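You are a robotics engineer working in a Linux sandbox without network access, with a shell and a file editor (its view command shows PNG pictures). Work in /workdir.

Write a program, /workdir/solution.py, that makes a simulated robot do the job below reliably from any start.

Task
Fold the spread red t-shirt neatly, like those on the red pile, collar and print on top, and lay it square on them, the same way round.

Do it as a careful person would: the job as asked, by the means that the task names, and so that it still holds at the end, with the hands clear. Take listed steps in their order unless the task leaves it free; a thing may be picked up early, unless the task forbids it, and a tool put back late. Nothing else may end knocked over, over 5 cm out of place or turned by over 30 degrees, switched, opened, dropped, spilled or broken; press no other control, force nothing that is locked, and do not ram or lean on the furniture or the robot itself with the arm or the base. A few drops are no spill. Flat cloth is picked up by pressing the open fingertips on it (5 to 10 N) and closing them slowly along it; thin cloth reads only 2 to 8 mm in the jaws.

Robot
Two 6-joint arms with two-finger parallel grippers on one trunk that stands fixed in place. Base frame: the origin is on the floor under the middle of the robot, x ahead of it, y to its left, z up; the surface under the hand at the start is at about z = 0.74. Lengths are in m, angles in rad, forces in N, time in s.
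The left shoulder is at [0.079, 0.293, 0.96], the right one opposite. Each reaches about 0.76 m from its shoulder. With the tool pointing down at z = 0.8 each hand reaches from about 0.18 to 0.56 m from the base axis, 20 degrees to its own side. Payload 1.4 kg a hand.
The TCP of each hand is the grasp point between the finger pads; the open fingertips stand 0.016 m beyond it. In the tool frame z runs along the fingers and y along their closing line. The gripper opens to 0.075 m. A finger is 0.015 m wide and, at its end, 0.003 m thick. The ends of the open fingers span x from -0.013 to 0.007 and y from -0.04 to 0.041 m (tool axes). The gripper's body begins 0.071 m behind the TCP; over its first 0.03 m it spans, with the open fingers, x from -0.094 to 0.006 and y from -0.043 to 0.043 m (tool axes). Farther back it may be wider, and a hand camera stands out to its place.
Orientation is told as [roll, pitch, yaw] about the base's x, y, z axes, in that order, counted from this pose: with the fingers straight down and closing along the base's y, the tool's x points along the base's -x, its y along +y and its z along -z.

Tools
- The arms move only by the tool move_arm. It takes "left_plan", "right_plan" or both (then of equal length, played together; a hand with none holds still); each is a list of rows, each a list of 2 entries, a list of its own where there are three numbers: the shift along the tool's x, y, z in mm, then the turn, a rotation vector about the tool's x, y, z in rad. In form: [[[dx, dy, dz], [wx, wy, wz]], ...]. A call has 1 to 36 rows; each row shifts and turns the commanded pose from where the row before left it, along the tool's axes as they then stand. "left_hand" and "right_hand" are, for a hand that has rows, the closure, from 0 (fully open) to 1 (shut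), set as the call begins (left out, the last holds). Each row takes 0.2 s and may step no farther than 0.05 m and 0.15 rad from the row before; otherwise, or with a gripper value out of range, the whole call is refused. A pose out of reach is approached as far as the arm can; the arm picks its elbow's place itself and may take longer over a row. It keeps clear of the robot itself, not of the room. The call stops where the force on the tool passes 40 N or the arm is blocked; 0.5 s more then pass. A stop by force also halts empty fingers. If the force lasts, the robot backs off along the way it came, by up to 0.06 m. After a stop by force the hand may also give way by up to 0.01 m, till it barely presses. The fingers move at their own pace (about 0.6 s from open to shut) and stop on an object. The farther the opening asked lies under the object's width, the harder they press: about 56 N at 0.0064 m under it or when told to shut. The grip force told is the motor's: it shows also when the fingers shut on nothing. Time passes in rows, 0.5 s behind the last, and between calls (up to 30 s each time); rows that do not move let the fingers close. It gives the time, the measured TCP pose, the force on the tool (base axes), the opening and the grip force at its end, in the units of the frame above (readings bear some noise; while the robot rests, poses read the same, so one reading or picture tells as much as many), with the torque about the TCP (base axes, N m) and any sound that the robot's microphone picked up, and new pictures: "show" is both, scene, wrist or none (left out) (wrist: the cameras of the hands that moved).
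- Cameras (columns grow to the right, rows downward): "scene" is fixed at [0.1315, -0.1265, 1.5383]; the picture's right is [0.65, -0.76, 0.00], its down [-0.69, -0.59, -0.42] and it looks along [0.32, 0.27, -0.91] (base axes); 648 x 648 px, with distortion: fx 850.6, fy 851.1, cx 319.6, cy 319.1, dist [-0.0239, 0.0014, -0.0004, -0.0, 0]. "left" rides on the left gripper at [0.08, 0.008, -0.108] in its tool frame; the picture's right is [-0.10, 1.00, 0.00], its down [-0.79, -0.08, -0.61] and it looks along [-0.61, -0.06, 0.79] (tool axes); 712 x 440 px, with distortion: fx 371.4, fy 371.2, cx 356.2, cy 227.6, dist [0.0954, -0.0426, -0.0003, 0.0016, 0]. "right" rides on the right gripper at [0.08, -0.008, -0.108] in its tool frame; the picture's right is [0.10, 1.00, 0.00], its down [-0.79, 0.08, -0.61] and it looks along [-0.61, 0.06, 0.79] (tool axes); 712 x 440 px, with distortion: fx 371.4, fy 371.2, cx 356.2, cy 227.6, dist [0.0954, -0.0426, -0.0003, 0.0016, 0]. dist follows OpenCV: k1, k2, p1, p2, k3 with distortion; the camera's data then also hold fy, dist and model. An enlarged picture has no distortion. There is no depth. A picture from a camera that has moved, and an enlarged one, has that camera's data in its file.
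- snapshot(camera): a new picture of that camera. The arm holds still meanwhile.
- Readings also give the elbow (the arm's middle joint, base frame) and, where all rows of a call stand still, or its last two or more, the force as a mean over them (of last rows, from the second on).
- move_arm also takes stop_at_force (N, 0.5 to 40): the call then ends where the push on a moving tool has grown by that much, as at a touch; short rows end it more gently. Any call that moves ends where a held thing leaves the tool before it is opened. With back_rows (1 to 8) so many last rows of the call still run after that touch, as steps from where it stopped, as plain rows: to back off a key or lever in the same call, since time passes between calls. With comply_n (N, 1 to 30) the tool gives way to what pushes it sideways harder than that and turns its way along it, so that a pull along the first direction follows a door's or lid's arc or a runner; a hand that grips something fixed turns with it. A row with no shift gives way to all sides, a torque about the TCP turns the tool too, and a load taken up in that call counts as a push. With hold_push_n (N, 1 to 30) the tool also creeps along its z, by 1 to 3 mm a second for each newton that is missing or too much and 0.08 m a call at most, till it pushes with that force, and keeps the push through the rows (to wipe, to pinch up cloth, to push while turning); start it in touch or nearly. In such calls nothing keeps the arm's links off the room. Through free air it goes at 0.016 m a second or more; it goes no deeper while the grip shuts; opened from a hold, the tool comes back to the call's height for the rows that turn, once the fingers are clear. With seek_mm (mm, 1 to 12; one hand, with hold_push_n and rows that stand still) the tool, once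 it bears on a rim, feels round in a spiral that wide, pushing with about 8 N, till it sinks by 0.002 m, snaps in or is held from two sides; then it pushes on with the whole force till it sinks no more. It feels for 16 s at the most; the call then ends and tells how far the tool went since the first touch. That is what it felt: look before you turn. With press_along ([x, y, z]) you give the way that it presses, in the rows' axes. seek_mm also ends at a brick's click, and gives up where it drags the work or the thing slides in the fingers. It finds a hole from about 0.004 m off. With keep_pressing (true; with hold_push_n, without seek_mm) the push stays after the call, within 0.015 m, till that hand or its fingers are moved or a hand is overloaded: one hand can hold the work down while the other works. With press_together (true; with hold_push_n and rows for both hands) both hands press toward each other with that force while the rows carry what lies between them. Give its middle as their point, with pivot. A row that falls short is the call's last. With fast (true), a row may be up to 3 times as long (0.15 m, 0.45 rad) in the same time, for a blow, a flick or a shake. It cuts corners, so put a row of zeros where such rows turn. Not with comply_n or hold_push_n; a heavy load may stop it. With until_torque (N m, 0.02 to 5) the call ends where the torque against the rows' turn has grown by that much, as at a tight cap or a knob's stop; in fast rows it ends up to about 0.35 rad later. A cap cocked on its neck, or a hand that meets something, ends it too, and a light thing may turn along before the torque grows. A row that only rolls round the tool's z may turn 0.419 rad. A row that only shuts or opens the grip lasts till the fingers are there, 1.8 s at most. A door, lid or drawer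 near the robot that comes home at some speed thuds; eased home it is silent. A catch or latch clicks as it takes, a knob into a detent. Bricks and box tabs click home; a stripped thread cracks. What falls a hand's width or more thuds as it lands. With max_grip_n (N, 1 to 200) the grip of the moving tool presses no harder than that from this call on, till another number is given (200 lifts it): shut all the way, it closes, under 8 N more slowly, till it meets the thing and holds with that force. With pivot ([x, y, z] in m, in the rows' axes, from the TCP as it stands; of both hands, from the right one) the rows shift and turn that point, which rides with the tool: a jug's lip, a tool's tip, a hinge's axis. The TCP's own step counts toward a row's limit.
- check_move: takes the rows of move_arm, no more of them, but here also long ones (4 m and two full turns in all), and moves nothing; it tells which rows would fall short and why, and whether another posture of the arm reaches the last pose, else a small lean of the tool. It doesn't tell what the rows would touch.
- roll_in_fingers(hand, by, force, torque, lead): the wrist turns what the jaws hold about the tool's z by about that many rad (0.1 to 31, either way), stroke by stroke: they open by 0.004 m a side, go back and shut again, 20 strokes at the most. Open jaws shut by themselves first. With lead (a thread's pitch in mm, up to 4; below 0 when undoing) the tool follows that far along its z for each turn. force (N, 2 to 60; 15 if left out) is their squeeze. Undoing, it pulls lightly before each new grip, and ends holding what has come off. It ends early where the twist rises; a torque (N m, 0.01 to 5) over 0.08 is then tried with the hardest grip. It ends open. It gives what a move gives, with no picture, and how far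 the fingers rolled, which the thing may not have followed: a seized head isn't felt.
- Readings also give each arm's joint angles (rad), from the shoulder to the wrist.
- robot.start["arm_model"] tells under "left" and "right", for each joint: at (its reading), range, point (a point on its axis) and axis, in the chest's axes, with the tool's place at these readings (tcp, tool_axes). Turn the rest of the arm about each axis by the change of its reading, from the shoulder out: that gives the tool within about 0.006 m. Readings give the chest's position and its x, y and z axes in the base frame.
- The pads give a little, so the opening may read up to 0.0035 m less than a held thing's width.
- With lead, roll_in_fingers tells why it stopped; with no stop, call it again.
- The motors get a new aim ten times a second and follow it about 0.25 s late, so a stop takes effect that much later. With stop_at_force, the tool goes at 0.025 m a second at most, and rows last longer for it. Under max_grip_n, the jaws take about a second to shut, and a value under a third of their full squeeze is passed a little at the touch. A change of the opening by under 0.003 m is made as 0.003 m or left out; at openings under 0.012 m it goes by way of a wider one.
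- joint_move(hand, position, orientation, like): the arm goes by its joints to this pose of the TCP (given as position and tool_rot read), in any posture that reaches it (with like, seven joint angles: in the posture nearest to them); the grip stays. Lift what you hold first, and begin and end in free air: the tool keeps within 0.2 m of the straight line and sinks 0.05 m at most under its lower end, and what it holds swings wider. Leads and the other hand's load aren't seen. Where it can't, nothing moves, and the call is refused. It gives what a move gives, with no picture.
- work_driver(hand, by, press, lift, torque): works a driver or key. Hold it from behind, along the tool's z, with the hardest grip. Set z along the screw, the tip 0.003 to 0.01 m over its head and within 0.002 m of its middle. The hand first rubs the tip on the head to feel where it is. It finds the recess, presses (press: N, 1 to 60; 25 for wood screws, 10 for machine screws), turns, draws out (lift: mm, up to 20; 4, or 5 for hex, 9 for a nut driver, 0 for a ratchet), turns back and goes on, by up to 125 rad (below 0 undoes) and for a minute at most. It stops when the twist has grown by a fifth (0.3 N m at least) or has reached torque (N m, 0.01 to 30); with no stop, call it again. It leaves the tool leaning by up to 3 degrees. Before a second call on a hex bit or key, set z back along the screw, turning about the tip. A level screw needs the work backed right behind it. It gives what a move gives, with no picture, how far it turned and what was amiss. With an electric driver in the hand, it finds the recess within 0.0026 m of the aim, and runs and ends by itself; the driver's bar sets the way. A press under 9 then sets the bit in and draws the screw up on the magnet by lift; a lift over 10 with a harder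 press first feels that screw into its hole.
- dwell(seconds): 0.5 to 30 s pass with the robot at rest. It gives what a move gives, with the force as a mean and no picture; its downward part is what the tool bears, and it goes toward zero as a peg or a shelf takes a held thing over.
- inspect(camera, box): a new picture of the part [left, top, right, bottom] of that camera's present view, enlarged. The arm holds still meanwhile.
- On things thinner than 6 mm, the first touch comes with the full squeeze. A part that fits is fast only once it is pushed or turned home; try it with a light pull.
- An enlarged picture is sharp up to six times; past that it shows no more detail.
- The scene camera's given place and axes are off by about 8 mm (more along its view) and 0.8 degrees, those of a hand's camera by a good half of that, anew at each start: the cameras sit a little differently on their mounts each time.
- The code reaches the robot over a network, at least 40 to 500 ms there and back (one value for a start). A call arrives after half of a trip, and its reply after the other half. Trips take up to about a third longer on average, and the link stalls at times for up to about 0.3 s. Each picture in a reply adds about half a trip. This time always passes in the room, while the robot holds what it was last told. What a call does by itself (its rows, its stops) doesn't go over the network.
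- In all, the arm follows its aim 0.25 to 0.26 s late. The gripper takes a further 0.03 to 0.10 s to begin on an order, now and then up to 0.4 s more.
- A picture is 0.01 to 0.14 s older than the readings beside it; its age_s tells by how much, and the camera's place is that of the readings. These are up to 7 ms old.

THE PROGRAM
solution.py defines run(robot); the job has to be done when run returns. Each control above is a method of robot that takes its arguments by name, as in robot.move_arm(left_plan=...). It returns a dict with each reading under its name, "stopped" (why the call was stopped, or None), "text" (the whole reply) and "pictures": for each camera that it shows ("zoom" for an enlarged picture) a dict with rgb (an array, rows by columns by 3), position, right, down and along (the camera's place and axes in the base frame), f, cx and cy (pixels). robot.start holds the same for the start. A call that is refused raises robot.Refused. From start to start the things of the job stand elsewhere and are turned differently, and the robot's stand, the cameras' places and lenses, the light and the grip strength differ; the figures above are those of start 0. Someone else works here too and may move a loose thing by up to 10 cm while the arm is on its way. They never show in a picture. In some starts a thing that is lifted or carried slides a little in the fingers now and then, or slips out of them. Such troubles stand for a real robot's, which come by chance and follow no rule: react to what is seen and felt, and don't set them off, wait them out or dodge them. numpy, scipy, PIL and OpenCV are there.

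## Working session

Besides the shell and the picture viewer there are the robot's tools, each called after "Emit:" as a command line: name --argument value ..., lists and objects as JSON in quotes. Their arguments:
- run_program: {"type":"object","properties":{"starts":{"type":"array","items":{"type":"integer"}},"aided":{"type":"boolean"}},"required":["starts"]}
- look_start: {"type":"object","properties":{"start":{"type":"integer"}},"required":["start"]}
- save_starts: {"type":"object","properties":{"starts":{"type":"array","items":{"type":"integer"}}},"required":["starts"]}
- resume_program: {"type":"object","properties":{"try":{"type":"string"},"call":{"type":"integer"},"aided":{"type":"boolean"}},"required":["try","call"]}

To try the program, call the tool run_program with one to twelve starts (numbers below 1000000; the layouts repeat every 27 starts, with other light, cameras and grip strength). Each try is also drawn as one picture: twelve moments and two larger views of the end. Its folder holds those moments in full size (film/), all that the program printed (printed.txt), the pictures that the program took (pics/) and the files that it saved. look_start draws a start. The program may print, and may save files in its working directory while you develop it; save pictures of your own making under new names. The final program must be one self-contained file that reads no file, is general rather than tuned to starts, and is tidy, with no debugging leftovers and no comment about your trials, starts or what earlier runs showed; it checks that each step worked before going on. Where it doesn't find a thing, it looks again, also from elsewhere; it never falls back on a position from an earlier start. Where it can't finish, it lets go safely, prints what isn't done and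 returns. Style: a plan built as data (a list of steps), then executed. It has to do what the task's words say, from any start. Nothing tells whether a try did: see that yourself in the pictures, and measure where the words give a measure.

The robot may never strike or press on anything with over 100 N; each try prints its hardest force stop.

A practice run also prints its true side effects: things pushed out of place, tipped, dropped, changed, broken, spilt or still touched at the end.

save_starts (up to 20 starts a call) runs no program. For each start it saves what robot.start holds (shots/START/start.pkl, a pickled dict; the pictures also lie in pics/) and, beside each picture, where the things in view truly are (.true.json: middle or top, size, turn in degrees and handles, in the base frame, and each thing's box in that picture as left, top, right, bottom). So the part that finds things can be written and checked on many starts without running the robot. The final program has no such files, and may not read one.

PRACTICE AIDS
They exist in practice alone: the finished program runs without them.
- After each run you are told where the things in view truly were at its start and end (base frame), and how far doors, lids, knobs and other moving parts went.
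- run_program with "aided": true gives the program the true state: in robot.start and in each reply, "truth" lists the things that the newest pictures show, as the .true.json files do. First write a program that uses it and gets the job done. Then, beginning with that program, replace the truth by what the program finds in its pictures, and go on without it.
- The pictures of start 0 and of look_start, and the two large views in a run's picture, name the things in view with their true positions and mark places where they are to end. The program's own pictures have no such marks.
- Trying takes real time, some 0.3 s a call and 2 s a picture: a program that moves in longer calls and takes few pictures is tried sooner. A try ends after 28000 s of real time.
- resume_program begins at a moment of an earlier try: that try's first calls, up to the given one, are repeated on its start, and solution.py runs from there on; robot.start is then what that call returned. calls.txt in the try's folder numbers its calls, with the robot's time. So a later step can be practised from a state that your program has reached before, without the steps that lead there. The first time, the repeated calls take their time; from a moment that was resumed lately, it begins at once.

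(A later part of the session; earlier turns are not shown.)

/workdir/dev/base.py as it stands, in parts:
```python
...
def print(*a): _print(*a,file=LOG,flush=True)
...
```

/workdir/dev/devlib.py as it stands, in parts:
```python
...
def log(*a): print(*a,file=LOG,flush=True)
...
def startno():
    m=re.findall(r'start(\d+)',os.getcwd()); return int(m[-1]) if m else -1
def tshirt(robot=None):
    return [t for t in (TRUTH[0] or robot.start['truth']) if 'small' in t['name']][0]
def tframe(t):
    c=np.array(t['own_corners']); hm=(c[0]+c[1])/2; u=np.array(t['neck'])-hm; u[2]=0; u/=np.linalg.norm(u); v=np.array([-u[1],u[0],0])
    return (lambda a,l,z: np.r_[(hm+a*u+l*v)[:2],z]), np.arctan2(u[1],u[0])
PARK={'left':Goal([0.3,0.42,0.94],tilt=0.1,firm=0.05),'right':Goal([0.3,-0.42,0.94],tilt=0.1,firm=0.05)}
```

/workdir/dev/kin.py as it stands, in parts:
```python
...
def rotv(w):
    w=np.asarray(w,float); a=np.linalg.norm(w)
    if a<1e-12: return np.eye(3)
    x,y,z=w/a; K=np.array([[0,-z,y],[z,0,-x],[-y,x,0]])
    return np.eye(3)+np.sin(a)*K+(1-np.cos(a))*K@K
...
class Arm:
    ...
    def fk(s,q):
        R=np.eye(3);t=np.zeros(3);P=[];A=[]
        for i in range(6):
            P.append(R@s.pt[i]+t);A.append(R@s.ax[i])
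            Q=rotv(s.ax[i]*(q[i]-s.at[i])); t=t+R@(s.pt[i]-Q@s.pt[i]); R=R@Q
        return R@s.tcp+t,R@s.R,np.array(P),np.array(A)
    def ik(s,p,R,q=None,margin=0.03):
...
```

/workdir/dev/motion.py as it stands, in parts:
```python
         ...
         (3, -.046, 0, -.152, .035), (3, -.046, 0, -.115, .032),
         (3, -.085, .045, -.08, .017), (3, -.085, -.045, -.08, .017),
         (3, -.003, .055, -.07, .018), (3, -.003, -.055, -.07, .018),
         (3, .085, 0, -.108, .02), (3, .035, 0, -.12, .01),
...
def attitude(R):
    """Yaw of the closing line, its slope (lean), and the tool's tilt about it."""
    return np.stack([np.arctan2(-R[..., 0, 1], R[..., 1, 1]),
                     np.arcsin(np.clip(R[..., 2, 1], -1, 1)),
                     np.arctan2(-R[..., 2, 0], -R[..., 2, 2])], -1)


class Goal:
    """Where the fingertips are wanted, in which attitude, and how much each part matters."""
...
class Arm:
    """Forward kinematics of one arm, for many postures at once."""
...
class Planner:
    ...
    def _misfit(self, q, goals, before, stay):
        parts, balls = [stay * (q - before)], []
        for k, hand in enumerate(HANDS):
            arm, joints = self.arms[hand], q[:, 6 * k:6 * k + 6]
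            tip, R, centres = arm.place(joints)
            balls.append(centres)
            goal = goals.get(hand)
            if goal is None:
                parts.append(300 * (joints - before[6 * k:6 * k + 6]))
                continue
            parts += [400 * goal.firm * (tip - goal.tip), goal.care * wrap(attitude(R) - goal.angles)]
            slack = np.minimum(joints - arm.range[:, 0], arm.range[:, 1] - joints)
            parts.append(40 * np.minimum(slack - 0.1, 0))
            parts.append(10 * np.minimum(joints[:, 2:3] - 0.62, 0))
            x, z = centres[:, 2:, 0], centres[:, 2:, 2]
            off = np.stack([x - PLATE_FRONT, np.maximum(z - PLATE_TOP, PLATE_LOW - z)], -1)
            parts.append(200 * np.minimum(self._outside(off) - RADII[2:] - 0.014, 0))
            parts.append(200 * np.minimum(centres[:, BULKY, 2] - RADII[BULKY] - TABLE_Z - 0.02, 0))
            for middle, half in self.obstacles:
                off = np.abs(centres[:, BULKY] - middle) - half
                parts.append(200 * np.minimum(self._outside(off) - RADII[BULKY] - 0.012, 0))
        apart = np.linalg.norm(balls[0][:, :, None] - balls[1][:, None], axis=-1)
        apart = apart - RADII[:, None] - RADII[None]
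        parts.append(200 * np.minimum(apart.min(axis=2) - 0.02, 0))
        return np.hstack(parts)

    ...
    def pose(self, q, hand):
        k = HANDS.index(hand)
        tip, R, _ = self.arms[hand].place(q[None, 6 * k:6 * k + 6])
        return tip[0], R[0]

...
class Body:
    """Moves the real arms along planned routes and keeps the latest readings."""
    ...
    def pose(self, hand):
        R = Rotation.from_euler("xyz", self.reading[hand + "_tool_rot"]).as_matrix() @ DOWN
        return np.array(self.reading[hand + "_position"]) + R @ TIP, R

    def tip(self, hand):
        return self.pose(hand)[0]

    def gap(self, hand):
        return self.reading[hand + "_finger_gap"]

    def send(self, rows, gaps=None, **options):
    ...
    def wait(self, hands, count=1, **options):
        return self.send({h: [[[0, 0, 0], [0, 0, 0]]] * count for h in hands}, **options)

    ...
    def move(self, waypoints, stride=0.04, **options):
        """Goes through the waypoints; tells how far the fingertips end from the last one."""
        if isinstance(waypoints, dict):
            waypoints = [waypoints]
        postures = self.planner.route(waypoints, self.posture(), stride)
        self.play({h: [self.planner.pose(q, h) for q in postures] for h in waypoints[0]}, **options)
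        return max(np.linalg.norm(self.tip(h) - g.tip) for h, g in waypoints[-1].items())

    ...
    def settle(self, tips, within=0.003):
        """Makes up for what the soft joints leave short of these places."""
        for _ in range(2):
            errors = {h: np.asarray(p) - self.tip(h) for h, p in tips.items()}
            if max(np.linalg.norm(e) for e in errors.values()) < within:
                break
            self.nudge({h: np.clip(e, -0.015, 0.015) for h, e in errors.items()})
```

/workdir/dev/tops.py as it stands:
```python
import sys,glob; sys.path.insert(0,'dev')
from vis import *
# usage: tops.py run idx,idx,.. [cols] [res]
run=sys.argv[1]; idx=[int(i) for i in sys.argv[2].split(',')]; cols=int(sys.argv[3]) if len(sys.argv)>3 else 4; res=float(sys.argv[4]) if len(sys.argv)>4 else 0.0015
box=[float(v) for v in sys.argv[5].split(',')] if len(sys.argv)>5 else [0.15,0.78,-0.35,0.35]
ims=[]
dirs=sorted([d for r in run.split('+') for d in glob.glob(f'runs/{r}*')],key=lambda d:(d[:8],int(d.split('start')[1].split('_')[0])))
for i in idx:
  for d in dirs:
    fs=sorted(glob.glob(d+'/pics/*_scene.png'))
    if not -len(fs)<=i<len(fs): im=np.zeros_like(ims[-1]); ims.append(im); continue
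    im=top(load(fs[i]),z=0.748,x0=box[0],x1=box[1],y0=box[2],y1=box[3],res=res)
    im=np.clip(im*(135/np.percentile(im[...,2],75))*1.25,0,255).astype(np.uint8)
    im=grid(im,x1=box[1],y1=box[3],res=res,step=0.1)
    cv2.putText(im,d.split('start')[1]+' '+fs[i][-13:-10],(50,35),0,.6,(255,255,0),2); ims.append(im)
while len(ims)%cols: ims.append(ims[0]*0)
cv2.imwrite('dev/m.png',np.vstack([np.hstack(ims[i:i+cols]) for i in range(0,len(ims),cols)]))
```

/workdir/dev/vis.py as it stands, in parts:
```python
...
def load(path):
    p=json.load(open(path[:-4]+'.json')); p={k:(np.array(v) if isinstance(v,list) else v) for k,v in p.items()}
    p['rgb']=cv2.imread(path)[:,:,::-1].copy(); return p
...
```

View /workdir/dev/m.png

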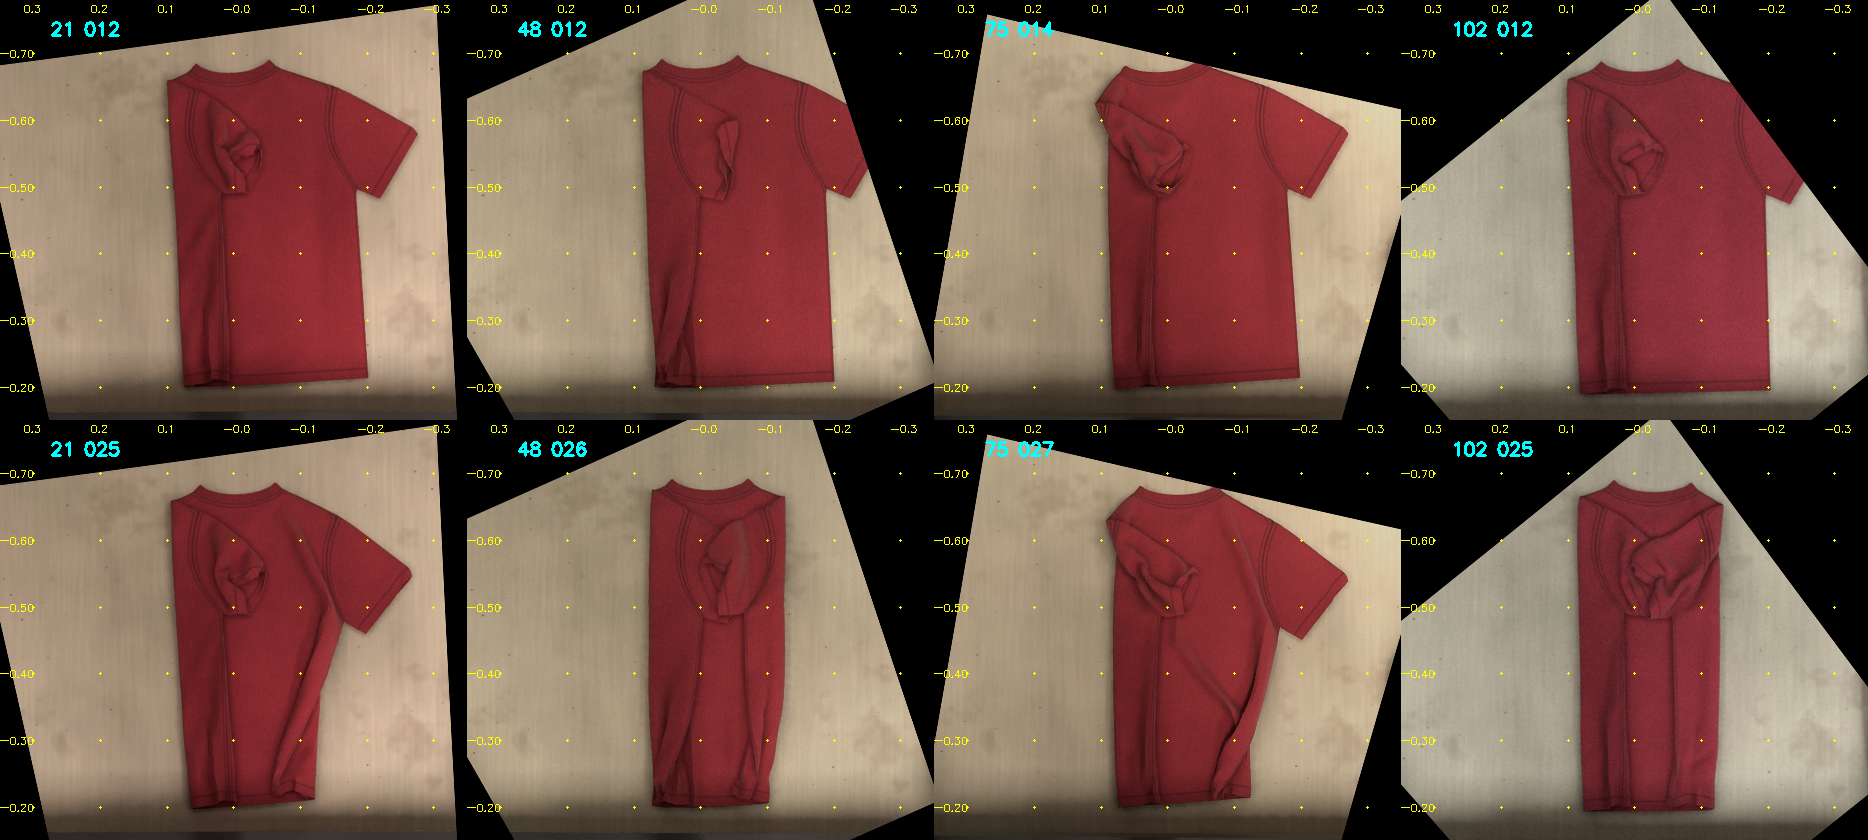

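```bash
cd /workdir; cat > dev/mock.py <<'E'
import sys,pickle,json,copy,numpy as np
sys.path.insert(0,'dev')
import kin
from scipy.spatial.transform import Rotation as Rot
class Mock:
    class Refused(Exception): pass
    def __init__(s,no,truth=None):
        s.start=pickle.load(open(f'shots/{no%27}/start.pkl','rb'))
        s.start['truth']=truth or json.load(open(f'shots/{no%27}/pics/000_right.true.json'))['things']
        s.A={h:kin.Arm(s.start['arm_model'][h],np.array(s.start['chest position'])) for h in('left','right')}
        s.q={h:s.A[h].at.copy() for h in s.A}; s.cmd={h:s.A[h].fk(s.q[h])[:2] for h in s.A}; s.gap={h:0.075 for h in s.A}; s.t=0
    def reading(s,text=''):
        o=dict(s.start); o['time']=s.t; o['text']=text
        for h in s.A:
            p,R=s.A[h].fk(s.q[h])[:2]; o[h+'_position']=p.tolist(); o[h+'_tool_rot']=Rot.from_matrix(R@kin.R0).as_euler('xyz').tolist()
            o[h+'_joint angles']=np.insert(s.q[h],2,0).tolist(); o[h+'_finger_gap']=round(max(s.gap[h],0.003),4); o[h+'_force']=[0,0,0]
        return o
    def move_arm(s,**kw):
        text=''
        for h in s.A:
            if h+'_hand' in kw: s.gap[h]=0.075*(1-kw[h+'_hand'])
            rows=kw.get(h+'_plan',[]); assert len(rows)<=36
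            for i,(d,w) in enumerate(rows):
                assert np.linalg.norm(d)<=50 and np.linalg.norm(w)<=0.15,(d,w)
                p,R=s.cmd[h]; p=p+R@np.array(d)/1000; R=R@kin.rotv(w)
                q,ok=s.A[h].ik(p,R,s.q[h],margin=0.0)
                if not ok: text+=f'MOCK {h} out of reach row {i+1} {q.round(2)}\n'; break
                s.q[h]=q; s.cmd[h]=(p,R)
        s.t+=0.2*len(kw.get('left_plan') or kw.get('right_plan'))+0.6
        return s.reading(text.strip() or 'time')
    def snapshot(s,camera): return s.reading()
    def dwell(s,seconds): return s.reading()
if __name__=='__main__':
    g={'__name__':'sol'}; exec(open('solution.py').read(),g)
    for no in map(int,sys.argv[1:]):
        g['startno']=lambda:no; g['NCALL'][0]=0; print('== start',no)
        g['run'](Mock(no))
E
cat > dev/acts.py <<'E'
def unit(a): return np.array([np.cos(a),np.sin(a),0.0])
def pinch(b,spots,gap=0.04,push=6,comp=None,show='none',above=0.085,care=(2,30,0.5)):
    """spots: hand -> (middle of the jaws on the cloth, yaw, tilt); comp: hand -> shift while closing"""
    G=lambda dz,firm=1: {h:Goal(p+[0,0,dz],yaw=yaw,tilt=tilt,care=care,firm=firm) for h,(p,yaw,tilt) in spots.items()}
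    gaps=gap if isinstance(gap,dict) else {h:gap for h in spots}
    e=b.move([G(above,0.1),G(0.018)],gaps=gaps)
    b.settle({h:g.tip for h,g in G(0.012).items()},within=0.004)
    b.wait(spots,6,hold_push_n=push,show=show)
    comp=comp or {h:np.zeros(3) for h in spots}
    rows={h:[[(b.pose(h)[1].T@comp[h]*500).tolist(),[0,0,0]]]*2+[[[0,0,0],[0,0,0]]]*2 for h in spots}
    b.send(rows,hold_push_n=push,gaps={h:0 for h in spots},show=show)
    for h in spots:
        p,R=b.pose(h); b.aim[h]=(p-[0,0,0.008],R)
def release(b,hands,off,gap=0.03,show='none'):
    b.wait(hands,2,gaps={h:gap for h in hands})
    b.move([{h:Goal(b.tip(h)+off[h]*k+[0,0,dz],*attitude(b.pose(h)[1]),firm=f) for h in hands} for k,dz,f in ((1,0.025,0.5),(1,0.09,0.1))],show=show)
def side_fold(b,P,ang,side,sleeve=(0.35,0.263,0.0),FL=0.104,op=0.04,out=0.015,show='none',end=0.004):
    far,near=('left','right') if side>0 else ('right','left')
    # edge point, outward direction of the closing line (angle from the lateral axis toward the collar)
    E={far:sleeve,near:(0.022,0.182,0.0)}
    o=P(0,0,0); spots={};comp={};inner={}
    for h,(a,l,th) in E.items():
        d=np.array([np.sin(th),np.cos(th)]); m=np.array([a,l])+d*(out-op/2); inner[h]=m-d*op/2
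        spots[h]=(P(m[0],side*m[1],0.742),ang-side*th,0); comp[h]=-(P(d[0],side*d[1],0)-o)*(op-0.004)/2
    pinch(b,spots,gap=op,comp=comp,show=show)
    way=[]
    for t in np.linspace(0,np.pi,11)[1:]:
        g={}
        for h in E:
            a,l0=inner[h]; l1=2*FL-l0+end; c=(l0+l1)/2; r=(l0-l1)/2
            g[h]=Goal(P(a,side*(c+r*np.cos(t)),0.748+0.006*t/np.pi+0.75*r*np.sin(t)),yaw=ang-side*E[h][2]*np.cos(t),care=(1,1,0.5))
        way.append(g)
    b.move(way,show=show)
    release(b,E,{h:P(0,-side*0.012,0)-o for h in E},show=show)
def neckframe(t,ang):
    n=np.array(t['neck']); u=unit(ang); v=unit(ang+np.pi/2)
    return lambda a,l,z: np.r_[(n+(a-0.484)*u+l*v)[:2],z]
def hem_fold(b,P,ang,xn=0.56,lat=0.07,op=0.04,out=0.015,show='none'):
    S={'left':1,'right':-1}; u=unit(ang)
    pinch(b,{h:(P(op/2-out,s*lat,0.746),ang-s*np.pi/2,0.45) for h,s in S.items()},gap=op,comp={h:u*(op-0.004)/2 for h in S},show=show)
    a0=op-out
    G=lambda a,z,lean=0,firm=1:{h:Goal(P(a,s*lat,z),ang-s*np.pi/2,-s*lean,0.5,care=(1,1,0.5),firm=firm) for h,s in S.items()}
    b.move([G(a0+0.01,0.78),G(a0+0.01,0.86),G(a0,0.97)],stride=0.025,show='both')
    n=np.array(tshirt()['neck']); an=(n-P(0,0,0))@u; log('neck now at a=',an)
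    ae=an+0.008-a0; af=an-0.24
    b.move([G(af+0.03,0.965),G(af+0.10,0.92),G(af+0.16,0.85),G(ae-0.015,0.79),G(ae,0.762)],stride=0.025,show=show)
    release(b,S,{h:u*0.012 for h in S},show=show)
    return an
E
cat > dev/e6.py <<'E'
def run(robot):
    b=Body(robot); no=startno(); var=(no//27)%12 if no>=0 else 0
    P,ang=tframe(tshirt(robot))
    sl=[(0.35,0.263,0.0),(0.375,0.275,0.3),(0.385,0.255,1.0),(0.325,0.248,-0.5),(0.40,0.235,1.0),(0.37,0.272,0.7)][var%6]
    for side in (1,-1):
        side_fold(b,P,ang,side,sleeve=sl,show='wrist' if side>0 else 'none')
        b.move(PARK,show='scene'); t=tshirt(); log(t)
        if side>0:
            c=np.array(t['own_corners']); d=np.array(t['neck'])-c[0]; ang=np.arctan2(d[1],d[0])-np.arctan2(0.182,0.484); P=neckframe(t,ang)
    c=np.array(t['own_corners']); d=np.array(t['neck'])-(c[0]+c[1])/2; ang=np.arctan2(d[1],d[0]); P=neckframe(t,ang)
    an=hem_fold(b,P,ang,show='wrist')
    b.move(PARK,show='scene'); t=tshirt(); log(t)
    P=neckframe(t,ang); u=unit(ang)
    op=[0.05,0.07][var//6]
    pinch(b,{'right':(P(0.484-0.24+op/2-0.015,0,0.75),ang+np.pi/2,0.1)},gap=op,comp={'right':u*(op-0.01)/2},show='wrist')
    p=b.tip('right')
    b.move([{'right':Goal(p+u*d+[0,0,z],ang+np.pi/2,0,0.2,care=(1,1,0.3))} for d,z in((0.02,0.06),(0.08,0.16),(0.14,0.27))],stride=0.025,show='scene')
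    p=b.tip('right')
    b.move({'left':Goal([p[0]-0.1,p[1]+0.2,0.85],yaw=-1.0,tilt=0.5,firm=0.1)},show='wrist')
    b.move({'left':PARK['left']})
    b.move([{'right':Goal([0.42,-0.1,1.02],0,0,0.3,care=(1,1,0.3))},{'right':Goal([0.47,-0.15,1.0],-1.0,0,0.,care=(1,1,0.1))}],stride=0.025,show='both')
    b.move([{'right':Goal([x,-0.15,z],-np.pi/2,0,0.,care=(1,1,0.1))} for x,z in((0.46,0.96),(0.38,0.88),(0.30,0.80),(0.25,0.76))],stride=0.02,show='wrist')
    release(b,['right'],{'right':np.array([-0.01,0,0])},gap=0.04,show='wrist')
    b.move(PARK,show='scene'); t=tshirt(); log(t)
E
cat dev/motion.py dev/devlib.py dev/acts.py dev/e6.py > solution.py; python3 dev/mock.py 21 | cut -c1-200 | sed 's/F\[0, 0, 0\]//g;s/gf 0.[01]//g'; python3 dev/mock.py 48 75 102 129 156| grep -E "MOCK|=="
```

```text
== start 21
#1 [3.8] n=16 {'left_hand': 0.47, 'right_hand': 0.47} l [0.5463 0.2482 0.76  ] a[0.03 0.   0.08]  gap 0.04  | r [0.2213 0.1571 0.7599] a[-0.03  0.   -0.25]  gap 0.04 
#2 [4.6] n=1 {} l [0.5466 0.2479 0.754 ] a[0.03 0.   0.08]  gap 0.04  | r [0.2212 0.1571 0.754 ] a[-0.03  0.   -0.25]  gap 0.04 
#3 [6.4] n=6 {'hold_push_n': 6, 'show': 'wrist'} l [0.5466 0.2479 0.754 ] a[0.03 0.   0.08]  gap 0.04  | r [0.2212 0.1571 0.754 ] a[-0.03  0.   -0.25]  gap 0.04 
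#4 [7.8] n=4 {'hold_push_n': 6, 'show': 'wrist', 'left_hand': 1.0, 'right_hand': 1.0} l [0.5471 0.2299 0.754 ] a[0.03 0.   0.08]  gap 0.003  | r [0.2217 0.1391 0.754 ] a[-0.03  0.   -0
#5 [10.8] n=12 {'show': 'wrist'} l [ 0.5552 -0.036   0.762 ] a[ 0.01 -0.16  0.42]  gap 0.003  | r [0.2248 0.0351 0.762 ] a[-0.04  0.12 -0.32]  gap 0.003 
#6 [11.8] n=2 {'left_hand': 0.6, 'right_hand': 0.6} l [ 0.5552 -0.036   0.762 ] a[ 0.01 -0.16  0.42]  gap 0.03  | r [0.2248 0.0351 0.762 ] a[-0.04  0.12 -0.32]  gap 0.03 gf 0
#7 [13.0] n=3 {'show': 'wrist'} l [ 0.5556 -0.0476  0.8601] a[-0.01 -0.26  0.47]  gap 0.03  | r [0.2251 0.0228 0.8598] a[-0.09  0.22 -0.31]  gap 0.03 
#8 [16.4] n=14 {'show': 'scene'} l [0.3002 0.42   0.9481] a[0.  0.  0.1]  gap 0.03  | r [ 0.3   -0.42   0.948] a[-0.  -0.   0.1]  gap 0.03 
{'name': 'small red t-shirt', 'centre': [0.464, -0.013, 0.742], 'corners': [[0.21, -0.203, 0.742], [0.599, -0.284, 0.743], [0.583, 0.265, 0.743], [0.199, 0.162, 0.743]], 'top_z': 0.747, 'own_corners':
#9 [22.2] n=26 {'right_hand': 0.47, 'left_hand': 0.47} r [ 0.562  -0.2681  0.768 ] a[0.03 0.   0.14]  gap 0.04  | l [ 0.2318 -0.1972  0.7681] a[ 0.42 -0.   -0.21]  gap 0.04 g
#10 [23.0] n=1 {} r [ 0.5621 -0.2681  0.754 ] a[ 0.03 -0.    0.14]  gap 0.04  | l [ 0.2317 -0.1972  0.754 ] a[ 0.42 -0.   -0.21]  gap 0.04 
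#11 [24.8] n=6 {'hold_push_n': 6} r [ 0.5621 -0.2681  0.754 ] a[ 0.03 -0.    0.14]  gap 0.04  | l [ 0.2317 -0.1972  0.754 ] a[ 0.42 -0.   -0.21]  gap 0.04 
#12 [26.2] n=4 {'hold_push_n': 6, 'right_hand': 1.0, 'left_hand': 1.0} r [ 0.5616 -0.2501  0.754 ] a[0.03 0.   0.14]  gap 0.003  | l [ 0.2312 -0.1794  0.754 ] a[ 0.42 -0.   -0.21] F[0,
#13 [29.8] n=15 {} r [0.5533 0.0158 0.762 ] a[0.05 0.15 0.43]  gap 0.003  | l [ 0.2279 -0.0754  0.762 ] a[ 0.11 -0.14 -0.32]  gap 0.003 
#14 [30.8] n=2 {'right_hand': 0.6, 'left_hand': 0.6} r [0.5533 0.0158 0.762 ] a[0.05 0.15 0.43]  gap 0.03  | l [ 0.2279 -0.0754  0.762 ] a[ 0.11 -0.14 -0.32]  gap 0.03 
#15 [32.0] n=3 {} r [0.5529 0.0275 0.86  ] a[0.07 0.25 0.45]  gap 0.03  | l [ 0.2274 -0.0632  0.8598] a[ 0.17 -0.25 -0.3 ]  gap 0.03 
#16 [35.2] n=13 {'show': 'scene'} l [0.3   0.42  0.948] a[0.  0.  0.1]  gap 0.03  | r [ 0.3001 -0.42    0.948 ] a[-0.  -0.   0.1]  gap 0.03 
{'name': 'small red t-shirt', 'centre': [0.464, -0.013, 0.742], 'corners': [[0.21, -0.203, 0.742], [0.599, -0.284, 0.743], [0.583, 0.265, 0.743], [0.199, 0.162, 0.743]], 'top_z': 0.747, 'own_corners':
#17 [42.4] n=33 {'left_hand': 0.47, 'right_hand': 0.47} l [0.2073 0.0497 0.772 ] a[-0.61 -0.01 -0.33]  gap 0.04  | r [ 0.2117 -0.0905  0.7727] a[2.1  0.01 0.86]  gap 0.04 gf 
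#18 [43.2] n=1 {} l [0.2071 0.0496 0.758 ] a[-0.61 -0.01 -0.33]  gap 0.04  | r [ 0.2113 -0.0903  0.758 ] a[2.1  0.01 0.85]  gap 0.04 
#19 [45.0] n=6 {'hold_push_n': 6, 'show': 'wrist'} l [0.2071 0.0496 0.758 ] a[-0.61 -0.01 -0.33]  gap 0.04  | r [ 0.2113 -0.0903  0.758 ] a[2.1  0.01 0.85]  gap 0.04 
#20 [46.4] n=4 {'hold_push_n': 6, 'show': 'wrist', 'left_hand': 1.0, 'right_hand': 1.0} l [0.2251 0.0503 0.758 ] a[-0.61 -0.01 -0.33]  gap 0.003  | r [ 0.2292 -0.0899  0.758 ] a[2.1  0
#21 [51.4] n=22 {'show': 'both'} l [0.2272 0.05   0.978 ] a[-1.54  0.    0.51]  gap 0.003  | r [ 0.2314 -0.0896  0.978 ] a[ 1.6  -0.    0.51]  gap 0.003 
neck now at a= 0.484
#22 [56.8] n=24 {'show': 'wrist'} l [0.6689 0.0633 0.77  ] a[-1.38  0.24  0.83]  gap 0.003  | r [ 0.6732 -0.0762  0.7699] a[ 1.41 -0.28  0.83]  gap 0.003 
#23 [57.8] n=2 {'left_hand': 0.6, 'right_hand': 0.6} l [0.6689 0.0633 0.77  ] a[-1.38  0.24  0.83]  gap 0.03  | r [ 0.6732 -0.0762  0.7699] a[ 1.41 -0.28  0.83]  gap 0.03 gf 
#24 [59.0] n=3 {'show': 'wrist'} l [0.6806 0.0635 0.8679] a[-1.33  0.31  0.87]  gap 0.03  | r [ 0.6849 -0.0757  0.8678] a[ 1.36 -0.35  0.86]  gap 0.03 
#25 [62.4] n=14 {'show': 'scene'} l [0.3    0.4198 0.948 ] a[0.  0.  0.1]  gap 0.03  | r [ 0.3002 -0.4199  0.948 ] a[ 0.  -0.   0.1]  gap 0.03 
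{'name': 'small red t-shirt', 'centre': [0.464, -0.013, 0.742], 'corners': [[0.21, -0.203, 0.742], [0.599, -0.284, 0.743], [0.583, 0.265, 0.743], [0.199, 0.162, 0.743]], 'top_z': 0.747, 'own_corners':
#26 [66.2] n=16 {'right_hand': 0.33} r [ 0.4581 -0.0127  0.7759] a[1.6  0.   0.09]  gap 0.05 
#27 [67.0] n=1 {} r [ 0.4581 -0.0129  0.762 ] a[1.6  0.   0.09]  gap 0.05 
#28 [68.8] n=6 {'hold_push_n': 6, 'show': 'wrist'} r [ 0.4581 -0.0129  0.762 ] a[1.6  0.   0.09]  gap 0.05 
#29 [70.2] n=4 {'hold_push_n': 6, 'show': 'wrist', 'right_hand': 1.0} r [ 0.4781 -0.0123  0.762 ] a[1.6  0.   0.09]  gap 0.003 
#30 [73.6] n=14 {'show': 'scene'} r [ 0.6181 -0.008   1.04  ] a[ 1.47 -0.05  1.35]  gap 0.003 
#31 [76.0] n=9 {'show': 'wrist'} l [0.5181 0.1918 0.858 ] a[-1.   0.   0.5]  gap 0.03 
#32 [78.4] n=9 {} l [0.3    0.4198 0.948 ] a[-0.   0.   0.1]  gap 0.03 
#33 [84.4] n=27 {'show': 'both'} r [ 0.4701 -0.1499  1.008 ] a[-0.96  0.07  0.57]  gap 0.003 
#34 [90.0] n=25 {'show': 'wrist'} r [ 0.25   -0.15    0.7681] a[-1.56 -0.02 -0.16]  gap 0.003 
#35 [91.0] n=2 {'right_hand': 0.47} r [ 0.25   -0.15    0.7681] a[-1.56 -0.02 -0.16]  gap 0.04 
#36 [92.2] n=3 {'show': 'wrist'} r [ 0.2401 -0.1499  0.8661] a[-1.55 -0.02 -0.17]  gap 0.04 
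#37 [95.6] n=14 {'show': 'scene'} l [0.3001 0.4198 0.948 ] a[-0.   0.   0.1]  gap 0.03  | r [ 0.3001 -0.4199  0.9481] a[-0.  -0.   0.1]  gap 0.04 
{'name': 'small red t-shirt', 'centre': [0.464, -0.013, 0.742], 'corners': [[0.21, -0.203, 0.742], [0.599, -0.284, 0.743], [0.583, 0.265, 0.743], [0.199, 0.162, 0.743]], 'top_z': 0.747, 'own_corners':
== start 48
== start 75
== start 102
== start 129
== start 156
```

```bash
cd /workdir; python3 - <<'E'
s=open('dev/motion.py').read()
s=s.replace("""         (3, -.085, .045, -.08, .017), (3, -.085, -.045, -.08, .017),
         (3, -.003, .055, -.07, .018), (3, -.003, -.055, -.07, .018),""","""         (3, -.08, .032, -.084, .02), (3, -.08, -.032, -.084, .02),
         (3, -.008, .028, -.08, .018), (3, -.008, -.028, -.08, .018),""")
s=s.replace("RADII[2:] - 0.014","RADII[2:] - 0.012")
open('dev/motion.py','w').write(s)
s=open('dev/e6.py').read()
s=s.replace("for d,z in((0.02,0.06),(0.08,0.16),(0.14,0.27))","for d,z in((0.02,0.06),(0.06,0.16),(0.08,0.26))")
open('dev/e6.py','w').write(s)
E
cat dev/motion.py dev/devlib.py dev/acts.py dev/e6.py > solution.py; python3 dev/mock.py 2 | cut -c1-200 | sed 's/F\[0, 0, 0\]//g;s/gf 0.[01]//g' | grep -E "^#(1|5|9|13|17|21|22|30) |MOCK"; python3 dev/mock.py 29 56 83 110 137| grep -E "MOCK|=="
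```

```text
#1 [3.8] n=16 {'left_hand': 0.47, 'right_hand': 0.47} l [0.5645 0.2748 0.76  ] a[0.06 0.   0.12]  gap 0.04  | r [0.2419 0.174  0.7603] a[-0.23  0.   -0.17]  gap 0.04 
#5 [10.8] n=12 {'show': 'wrist'} l [ 0.582  -0.0089  0.762 ] a[ 0.03 -0.17  0.49]  gap 0.003  | r [0.2497 0.0522 0.762 ] a[ 0.    0.13 -0.21]  gap 0.003 
#9 [22.2] n=26 {'right_hand': 0.47, 'left_hand': 0.47} r [ 0.5959 -0.2407  0.768 ] a[0.06 0.   0.32]  gap 0.04  | l [ 0.2637 -0.1796  0.7681] a[ 0.37 -0.01 -0.06]  gap 0.04 g
#13 [29.4] n=13 {} r [0.5787 0.0428 0.762 ] a[0.11 0.27 0.49]  gap 0.003  | l [ 0.2562 -0.0579  0.762 ] a[ 0.15 -0.18 -0.18]  gap 0.003 
#17 [38.8] n=16 {'left_hand': 0.47, 'right_hand': 0.47} l [0.2317 0.0662 0.772 ] a[-1.51  0.    0.44]  gap 0.04  | r [ 0.2401 -0.0736  0.772 ] a[1.63 0.   0.44]  gap 0.04 gf 
#21 [45.4] n=10 {'show': 'both'} l [0.2517 0.0672 0.978 ] a[-1.51  0.    0.51]  gap 0.003  | r [ 0.26   -0.0722  0.978 ] a[ 1.63 -0.    0.51]  gap 0.003 
#22 [50.8] n=24 {'show': 'wrist'} l [0.6928 0.0936 0.77  ] a[-1.32  0.31  0.83]  gap 0.003  | r [ 0.7012 -0.0457  0.77  ] a[ 1.38 -0.45  0.82]  gap 0.003 
      > MOCK right out of reach row 2 [ 0.62  1.41  0.32  1.3   1.41 -1.  ]
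#30 [67.8] n=13 {'show': 'scene'} r [0.5744 0.0167 1.03  ] a[ 1.52 -0.07  1.17]  gap 0.003 
== start 29
      > MOCK right out of reach row 2 [ 0.62  1.41  0.32  1.3   1.41 -1.  ]
== start 56
      > MOCK right out of reach row 2 [ 0.62  1.41  0.32  1.3   1.41 -1.  ]
== start 83
      > MOCK right out of reach row 2 [ 0.62  1.41  0.32  1.3   1.41 -1.  ]
== start 110
      > MOCK right out of reach row 2 [ 0.62  1.41  0.32  1.3   1.41 -1.  ]
== start 137
      > MOCK right out of reach row 2 [ 0.62  1.41  0.32  1.3   1.41 -1.  ]
```

Emit:
run_program --starts '[2,29,56,83,110,137,164,191,218,245,272,299]' --aided true

```text
start 2: the program ran to its end; ended at 94 s after 39 calls; force stops 0; side effects: none; picture: runs/010_start2/film.png
truly, at the start (base frame, m): small red t-shirt middle [0.49, 0.011, 0.742], its own corners (two of the hem, then the upper outer ends) [[0.242, -0.186, 0.742], [0.22, 0.178, 0.743], [0.6, 0.293, 0.743], [0.633, -0.255, 0.743]], the middle of its top edge [0.714, 0.025, 0.742], 100% lying open; folded red t-shirt middle [0.332, -0.461, 0.771], turned -89.0 degrees; folded red t-shirt middle [0.329, -0.458, 0.75], turned -91.0 degrees
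truly, at the end (base frame, m): small red t-shirt middle [0.341, -0.148, 0.761], its own corners (two of the hem, then the upper outer ends) [[0.304, -0.225, 0.778], [0.348, -0.102, 0.742], [0.405, -0.124, 0.749], [0.353, -0.14, 0.762]], the middle of its top edge [0.453, -0.133, 0.741], 23% lying open; folded red t-shirt middle [0.332, -0.461, 0.771], turned -89.0 degrees; folded red t-shirt middle [0.329, -0.458, 0.75], turned -91.0 degrees

start 29: the program ran to its end; ended at 102 s after 40 calls; force stops 0; side effects: none; picture: runs/010_start29/film.png
truly, at the start (base frame, m): small red t-shirt middle [0.49, 0.011, 0.742], its own corners (two of the hem, then the upper outer ends) [[0.242, -0.186, 0.742], [0.22, 0.178, 0.743], [0.6, 0.293, 0.743], [0.633, -0.255, 0.743]], the middle of its top edge [0.714, 0.025, 0.742], 100% lying open; folded red t-shirt middle [0.332, -0.461, 0.771], turned -89.0 degrees; folded red t-shirt middle [0.329, -0.458, 0.75], turned -91.0 degrees
truly, at the end (base frame, m): small red t-shirt middle [0.397, -0.156, 0.762], its own corners (two of the hem, then the upper outer ends) [[0.412, -0.107, 0.741], [0.31, -0.143, 0.741], [0.403, -0.194, 0.748], [0.392, -0.211, 0.741]], the middle of its top edge [0.517, -0.223, 0.743], 28% lying open; folded red t-shirt middle [0.332, -0.461, 0.771], turned -89.0 degrees; folded red t-shirt middle [0.329, -0.458, 0.75], turned -91.0 degrees

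start 56: the program ran to its end; ended at 100 s after 40 calls; force stops 0; side effects: none; picture: runs/010_start56/film.png
truly, at the start (base frame, m): small red t-shirt middle [0.49, 0.011, 0.742], its own corners (two of the hem, then the upper outer ends) [[0.242, -0.186, 0.742], [0.22, 0.178, 0.743], [0.6, 0.293, 0.743], [0.633, -0.255, 0.743]], the middle of its top edge [0.714, 0.025, 0.742], 100% lying open; folded red t-shirt middle [0.332, -0.461, 0.771], turned -89.0 degrees; folded red t-shirt middle [0.329, -0.458, 0.75], turned -91.0 degrees
truly, at the end (base frame, m): small red t-shirt middle [0.379, -0.144, 0.763], its own corners (two of the hem, then the upper outer ends) [[0.411, -0.092, 0.742], [0.5, -0.214, 0.745], [0.383, -0.102, 0.759], [0.389, -0.091, 0.741]], the middle of its top edge [0.432, -0.206, 0.752], 26% lying open; folded red t-shirt middle [0.332, -0.461, 0.771], turned -89.0 degrees; folded red t-shirt middle [0.329, -0.458, 0.75], turned -91.0 degrees

start 83: the program ran to its end; ended at 105 s after 38 calls; force stops 0; side effects: none; picture: runs/010_start83/film.png
truly, at the start (base frame, m): small red t-shirt middle [0.49, 0.011, 0.742], its own corners (two of the hem, then the upper outer ends) [[0.242, -0.186, 0.742], [0.22, 0.178, 0.743], [0.6, 0.293, 0.743], [0.633, -0.255, 0.743]], the middle of its top edge [0.714, 0.025, 0.742], 100% lying open; folded red t-shirt middle [0.332, -0.461, 0.771], turned -89.0 degrees; folded red t-shirt middle [0.329, -0.458, 0.75], turned -91.0 degrees
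truly, at the end (base frame, m): small red t-shirt middle [0.384, -0.096, 0.756], its own corners (two of the hem, then the upper outer ends) [[0.228, -0.218, 0.75], [0.398, -0.239, 0.746], [0.414, -0.048, 0.747], [0.422, -0.088, 0.769]], the middle of its top edge [0.553, -0.064, 0.742], 33% lying open; folded red t-shirt middle [0.332, -0.461, 0.771], turned -89.0 degrees; folded red t-shirt middle [0.329, -0.458, 0.75], turned -91.0 degrees

start 110: the program ran to its end; ended at 121 s after 40 calls; force stops 0; side effects: none; picture: runs/010_start110/film.png
truly, at the start (base frame, m): small red t-shirt middle [0.49, 0.011, 0.742], its own corners (two of the hem, then the upper outer ends) [[0.242, -0.186, 0.742], [0.22, 0.178, 0.743], [0.6, 0.293, 0.743], [0.633, -0.255, 0.743]], the middle of its top edge [0.714, 0.025, 0.742], 100% lying open; folded red t-shirt middle [0.332, -0.461, 0.771], turned -89.0 degrees; folded red t-shirt middle [0.329, -0.458, 0.75], turned -91.0 degrees
truly, at the end (base frame, m): small red t-shirt middle [0.369, -0.151, 0.765], its own corners (two of the hem, then the upper outer ends) [[0.267, -0.153, 0.744], [0.429, -0.219, 0.742], [0.492, -0.114, 0.767], [0.376, -0.201, 0.754]], the middle of its top edge [0.418, -0.188, 0.75], 21% lying open; folded red t-shirt middle [0.332, -0.461, 0.771], turned -89.0 degrees; folded red t-shirt middle [0.329, -0.458, 0.75], turned -91.0 degrees

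start 137: the program ran to its end; ended at 99 s after 39 calls; force stops 0; side effects: none; picture: runs/010_start137/film.png
truly, at the start (base frame, m): small red t-shirt middle [0.49, 0.011, 0.742], its own corners (two of the hem, then the upper outer ends) [[0.242, -0.186, 0.742], [0.22, 0.178, 0.743], [0.6, 0.293, 0.743], [0.633, -0.255, 0.743]], the middle of its top edge [0.714, 0.025, 0.742], 100% lying open; folded red t-shirt middle [0.332, -0.461, 0.771], turned -89.0 degrees; folded red t-shirt middle [0.329, -0.458, 0.75], turned -91.0 degrees
truly, at the end (base frame, m): small red t-shirt middle [0.365, -0.14, 0.762], its own corners (two of the hem, then the upper outer ends) [[0.411, -0.131, 0.742], [0.476, -0.221, 0.742], [0.341, -0.119, 0.772], [0.387, -0.092, 0.741]], the middle of its top edge [0.44, -0.155, 0.745], 23% lying open; folded red t-shirt middle [0.332, -0.461, 0.771], turned -89.0 degrees; folded red t-shirt middle [0.329, -0.458, 0.75], turned -91.0 degrees

start 164: the program ran to its end; ended at 99 s after 39 calls; force stops 0; side effects: none; picture: runs/010_start164/film.png
truly, at the start (base frame, m): small red t-shirt middle [0.49, 0.011, 0.742], its own corners (two of the hem, then the upper outer ends) [[0.242, -0.186, 0.742], [0.22, 0.178, 0.743], [0.6, 0.293, 0.743], [0.633, -0.255, 0.743]], the middle of its top edge [0.714, 0.025, 0.742], 100% lying open; folded red t-shirt middle [0.332, -0.461, 0.771], turned -89.0 degrees; folded red t-shirt middle [0.329, -0.458, 0.75], turned -91.0 degrees
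truly, at the end (base frame, m): small red t-shirt middle [0.332, -0.145, 0.759], its own corners (two of the hem, then the upper outer ends) [[0.424, -0.029, 0.752], [0.418, -0.241, 0.742], [0.338, -0.12, 0.762], [0.324, -0.164, 0.745]], the middle of its top edge [0.421, -0.123, 0.742], 25% lying open; folded red t-shirt middle [0.332, -0.461, 0.771], turned -89.0 degrees; folded red t-shirt middle [0.329, -0.458, 0.75], turned -91.0 degrees

start 191: the program ran to its end; ended at 107 s after 40 calls; force stops 0; side effects: none; picture: runs/010_start191/film.png
truly, at the start (base frame, m): small red t-shirt middle [0.49, 0.011, 0.742], its own corners (two of the hem, then the upper outer ends) [[0.242, -0.186, 0.742], [0.22, 0.178, 0.743], [0.6, 0.293, 0.743], [0.633, -0.255, 0.743]], the middle of its top edge [0.714, 0.025, 0.742], 100% lying open; folded red t-shirt middle [0.332, -0.461, 0.771], turned -89.0 degrees; folded red t-shirt middle [0.329, -0.458, 0.75], turned -91.0 degrees
truly, at the end (base frame, m): small red t-shirt middle [0.33, -0.143, 0.762], its own corners (two of the hem, then the upper outer ends) [[0.363, -0.163, 0.755], [0.317, -0.158, 0.757], [0.48, -0.218, 0.757], [0.392, -0.107, 0.741]], the middle of its top edge [0.421, -0.151, 0.745], 24% lying open; folded red t-shirt middle [0.332, -0.461, 0.771], turned -89.0 degrees; folded red t-shirt middle [0.329, -0.458, 0.75], turned -91.0 degrees

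start 218: the program ran to its end; ended at 130 s after 41 calls; force stops 0; side effects: none; picture: runs/010_start218/film.png
truly, at the start (base frame, m): small red t-shirt middle [0.49, 0.011, 0.742], its own corners (two of the hem, then the upper outer ends) [[0.242, -0.186, 0.742], [0.22, 0.178, 0.743], [0.6, 0.293, 0.743], [0.633, -0.255, 0.743]], the middle of its top edge [0.714, 0.025, 0.742], 100% lying open; folded red t-shirt middle [0.332, -0.461, 0.771], turned -89.0 degrees; folded red t-shirt middle [0.329, -0.458, 0.75], turned -91.0 degrees
truly, at the end (base frame, m): small red t-shirt middle [0.364, -0.146, 0.761], its own corners (two of the hem, then the upper outer ends) [[0.416, -0.133, 0.742], [0.489, -0.251, 0.751], [0.366, -0.104, 0.759], [0.475, -0.087, 0.757]], the middle of its top edge [0.421, -0.141, 0.744], 24% lying open; folded red t-shirt middle [0.332, -0.461, 0.771], turned -89.0 degrees; folded red t-shirt middle [0.329, -0.458, 0.75], turned -91.0 degrees

start 245: the program ran to its end; ended at 105 s after 39 calls; force stops 0; side effects: none; picture: runs/010_start245/film.png
truly, at the start (base frame, m): small red t-shirt middle [0.49, 0.011, 0.742], its own corners (two of the hem, then the upper outer ends) [[0.242, -0.186, 0.742], [0.22, 0.178, 0.743], [0.6, 0.293, 0.743], [0.633, -0.255, 0.743]], the middle of its top edge [0.714, 0.025, 0.742], 100% lying open; folded red t-shirt middle [0.332, -0.461, 0.771], turned -89.0 degrees; folded red t-shirt middle [0.329, -0.458, 0.75], turned -91.0 degrees
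truly, at the end (base frame, m): small red t-shirt middle [0.327, -0.141, 0.759], its own corners (two of the hem, then the upper outer ends) [[0.405, -0.059, 0.746], [0.409, -0.215, 0.742], [0.326, -0.14, 0.75], [0.353, -0.152, 0.746]], the middle of its top edge [0.416, -0.128, 0.742], 24% lying open; folded red t-shirt middle [0.332, -0.461, 0.771], turned -89.0 degrees; folded red t-shirt middle [0.329, -0.458, 0.75], turned -91.0 degrees

start 272: the program ran to its end; ended at 106 s after 39 calls; force stops 0; side effects: none; picture: runs/010_start272/film.png
truly, at the start (base frame, m): small red t-shirt middle [0.49, 0.011, 0.742], its own corners (two of the hem, then the upper outer ends) [[0.242, -0.186, 0.742], [0.22, 0.178, 0.743], [0.6, 0.293, 0.743], [0.633, -0.255, 0.743]], the middle of its top edge [0.714, 0.025, 0.742], 100% lying open; folded red t-shirt middle [0.332, -0.461, 0.771], turned -89.0 degrees; folded red t-shirt middle [0.329, -0.458, 0.75], turned -91.0 degrees
truly, at the end (base frame, m): small red t-shirt middle [0.342, -0.153, 0.761], its own corners (two of the hem, then the upper outer ends) [[0.427, -0.091, 0.742], [0.415, -0.251, 0.742], [0.288, -0.124, 0.745], [0.445, -0.076, 0.741]], the middle of its top edge [0.432, -0.154, 0.742], 24% lying open; folded red t-shirt middle [0.332, -0.461, 0.771], turned -89.0 degrees; folded red t-shirt middle [0.329, -0.458, 0.75], turned -91.0 degrees

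start 299: the program ran to its end; ended at 114 s after 39 calls; force stops 0; side effects: none; picture: runs/010_start299/film.png
truly, at the start (base frame, m): small red t-shirt middle [0.49, 0.011, 0.742], its own corners (two of the hem, then the upper outer ends) [[0.242, -0.186, 0.742], [0.22, 0.178, 0.743], [0.6, 0.293, 0.743], [0.633, -0.255, 0.743]], the middle of its top edge [0.714, 0.025, 0.742], 100% lying open; folded red t-shirt middle [0.332, -0.461, 0.771], turned -89.0 degrees; folded red t-shirt middle [0.329, -0.458, 0.75], turned -91.0 degrees
truly, at the end (base frame, m): small red t-shirt middle [0.344, -0.137, 0.761], its own corners (two of the hem, then the upper outer ends) [[0.431, -0.064, 0.747], [0.425, -0.203, 0.741], [0.313, -0.109, 0.761], [0.474, -0.072, 0.741]], the middle of its top edge [0.393, -0.115, 0.742], 26% lying open; folded red t-shirt middle [0.332, -0.461, 0.771], turned -89.0 degrees; folded red t-shirt middle [0.329, -0.458, 0.75], turned -91.0 degrees
```

```bash
cd /workdir; ls -ld --time-style=full-iso runs/010* | awk '{print $7,$9}'; python3 dev/tops.py 010 2 6 0.002 0.18,0.76,-0.3,0.3
```

```text
23:17:57.276533619 runs/010_start110
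23:13:42.444524305 runs/010_start137
23:18:47.256535446 runs/010_start164
23:17:30.420532637 runs/010_start191
23:17:45.768533198 runs/010_start2
23:18:08.364534024 runs/010_start218
23:19:49.792537731 runs/010_start245
23:14:52.108526851 runs/010_start272
23:17:07.260531791 runs/010_start29
23:17:06.676531770 runs/010_start299
23:13:20.264523494 runs/010_start56
23:18:11.432534136 runs/010_start83
```

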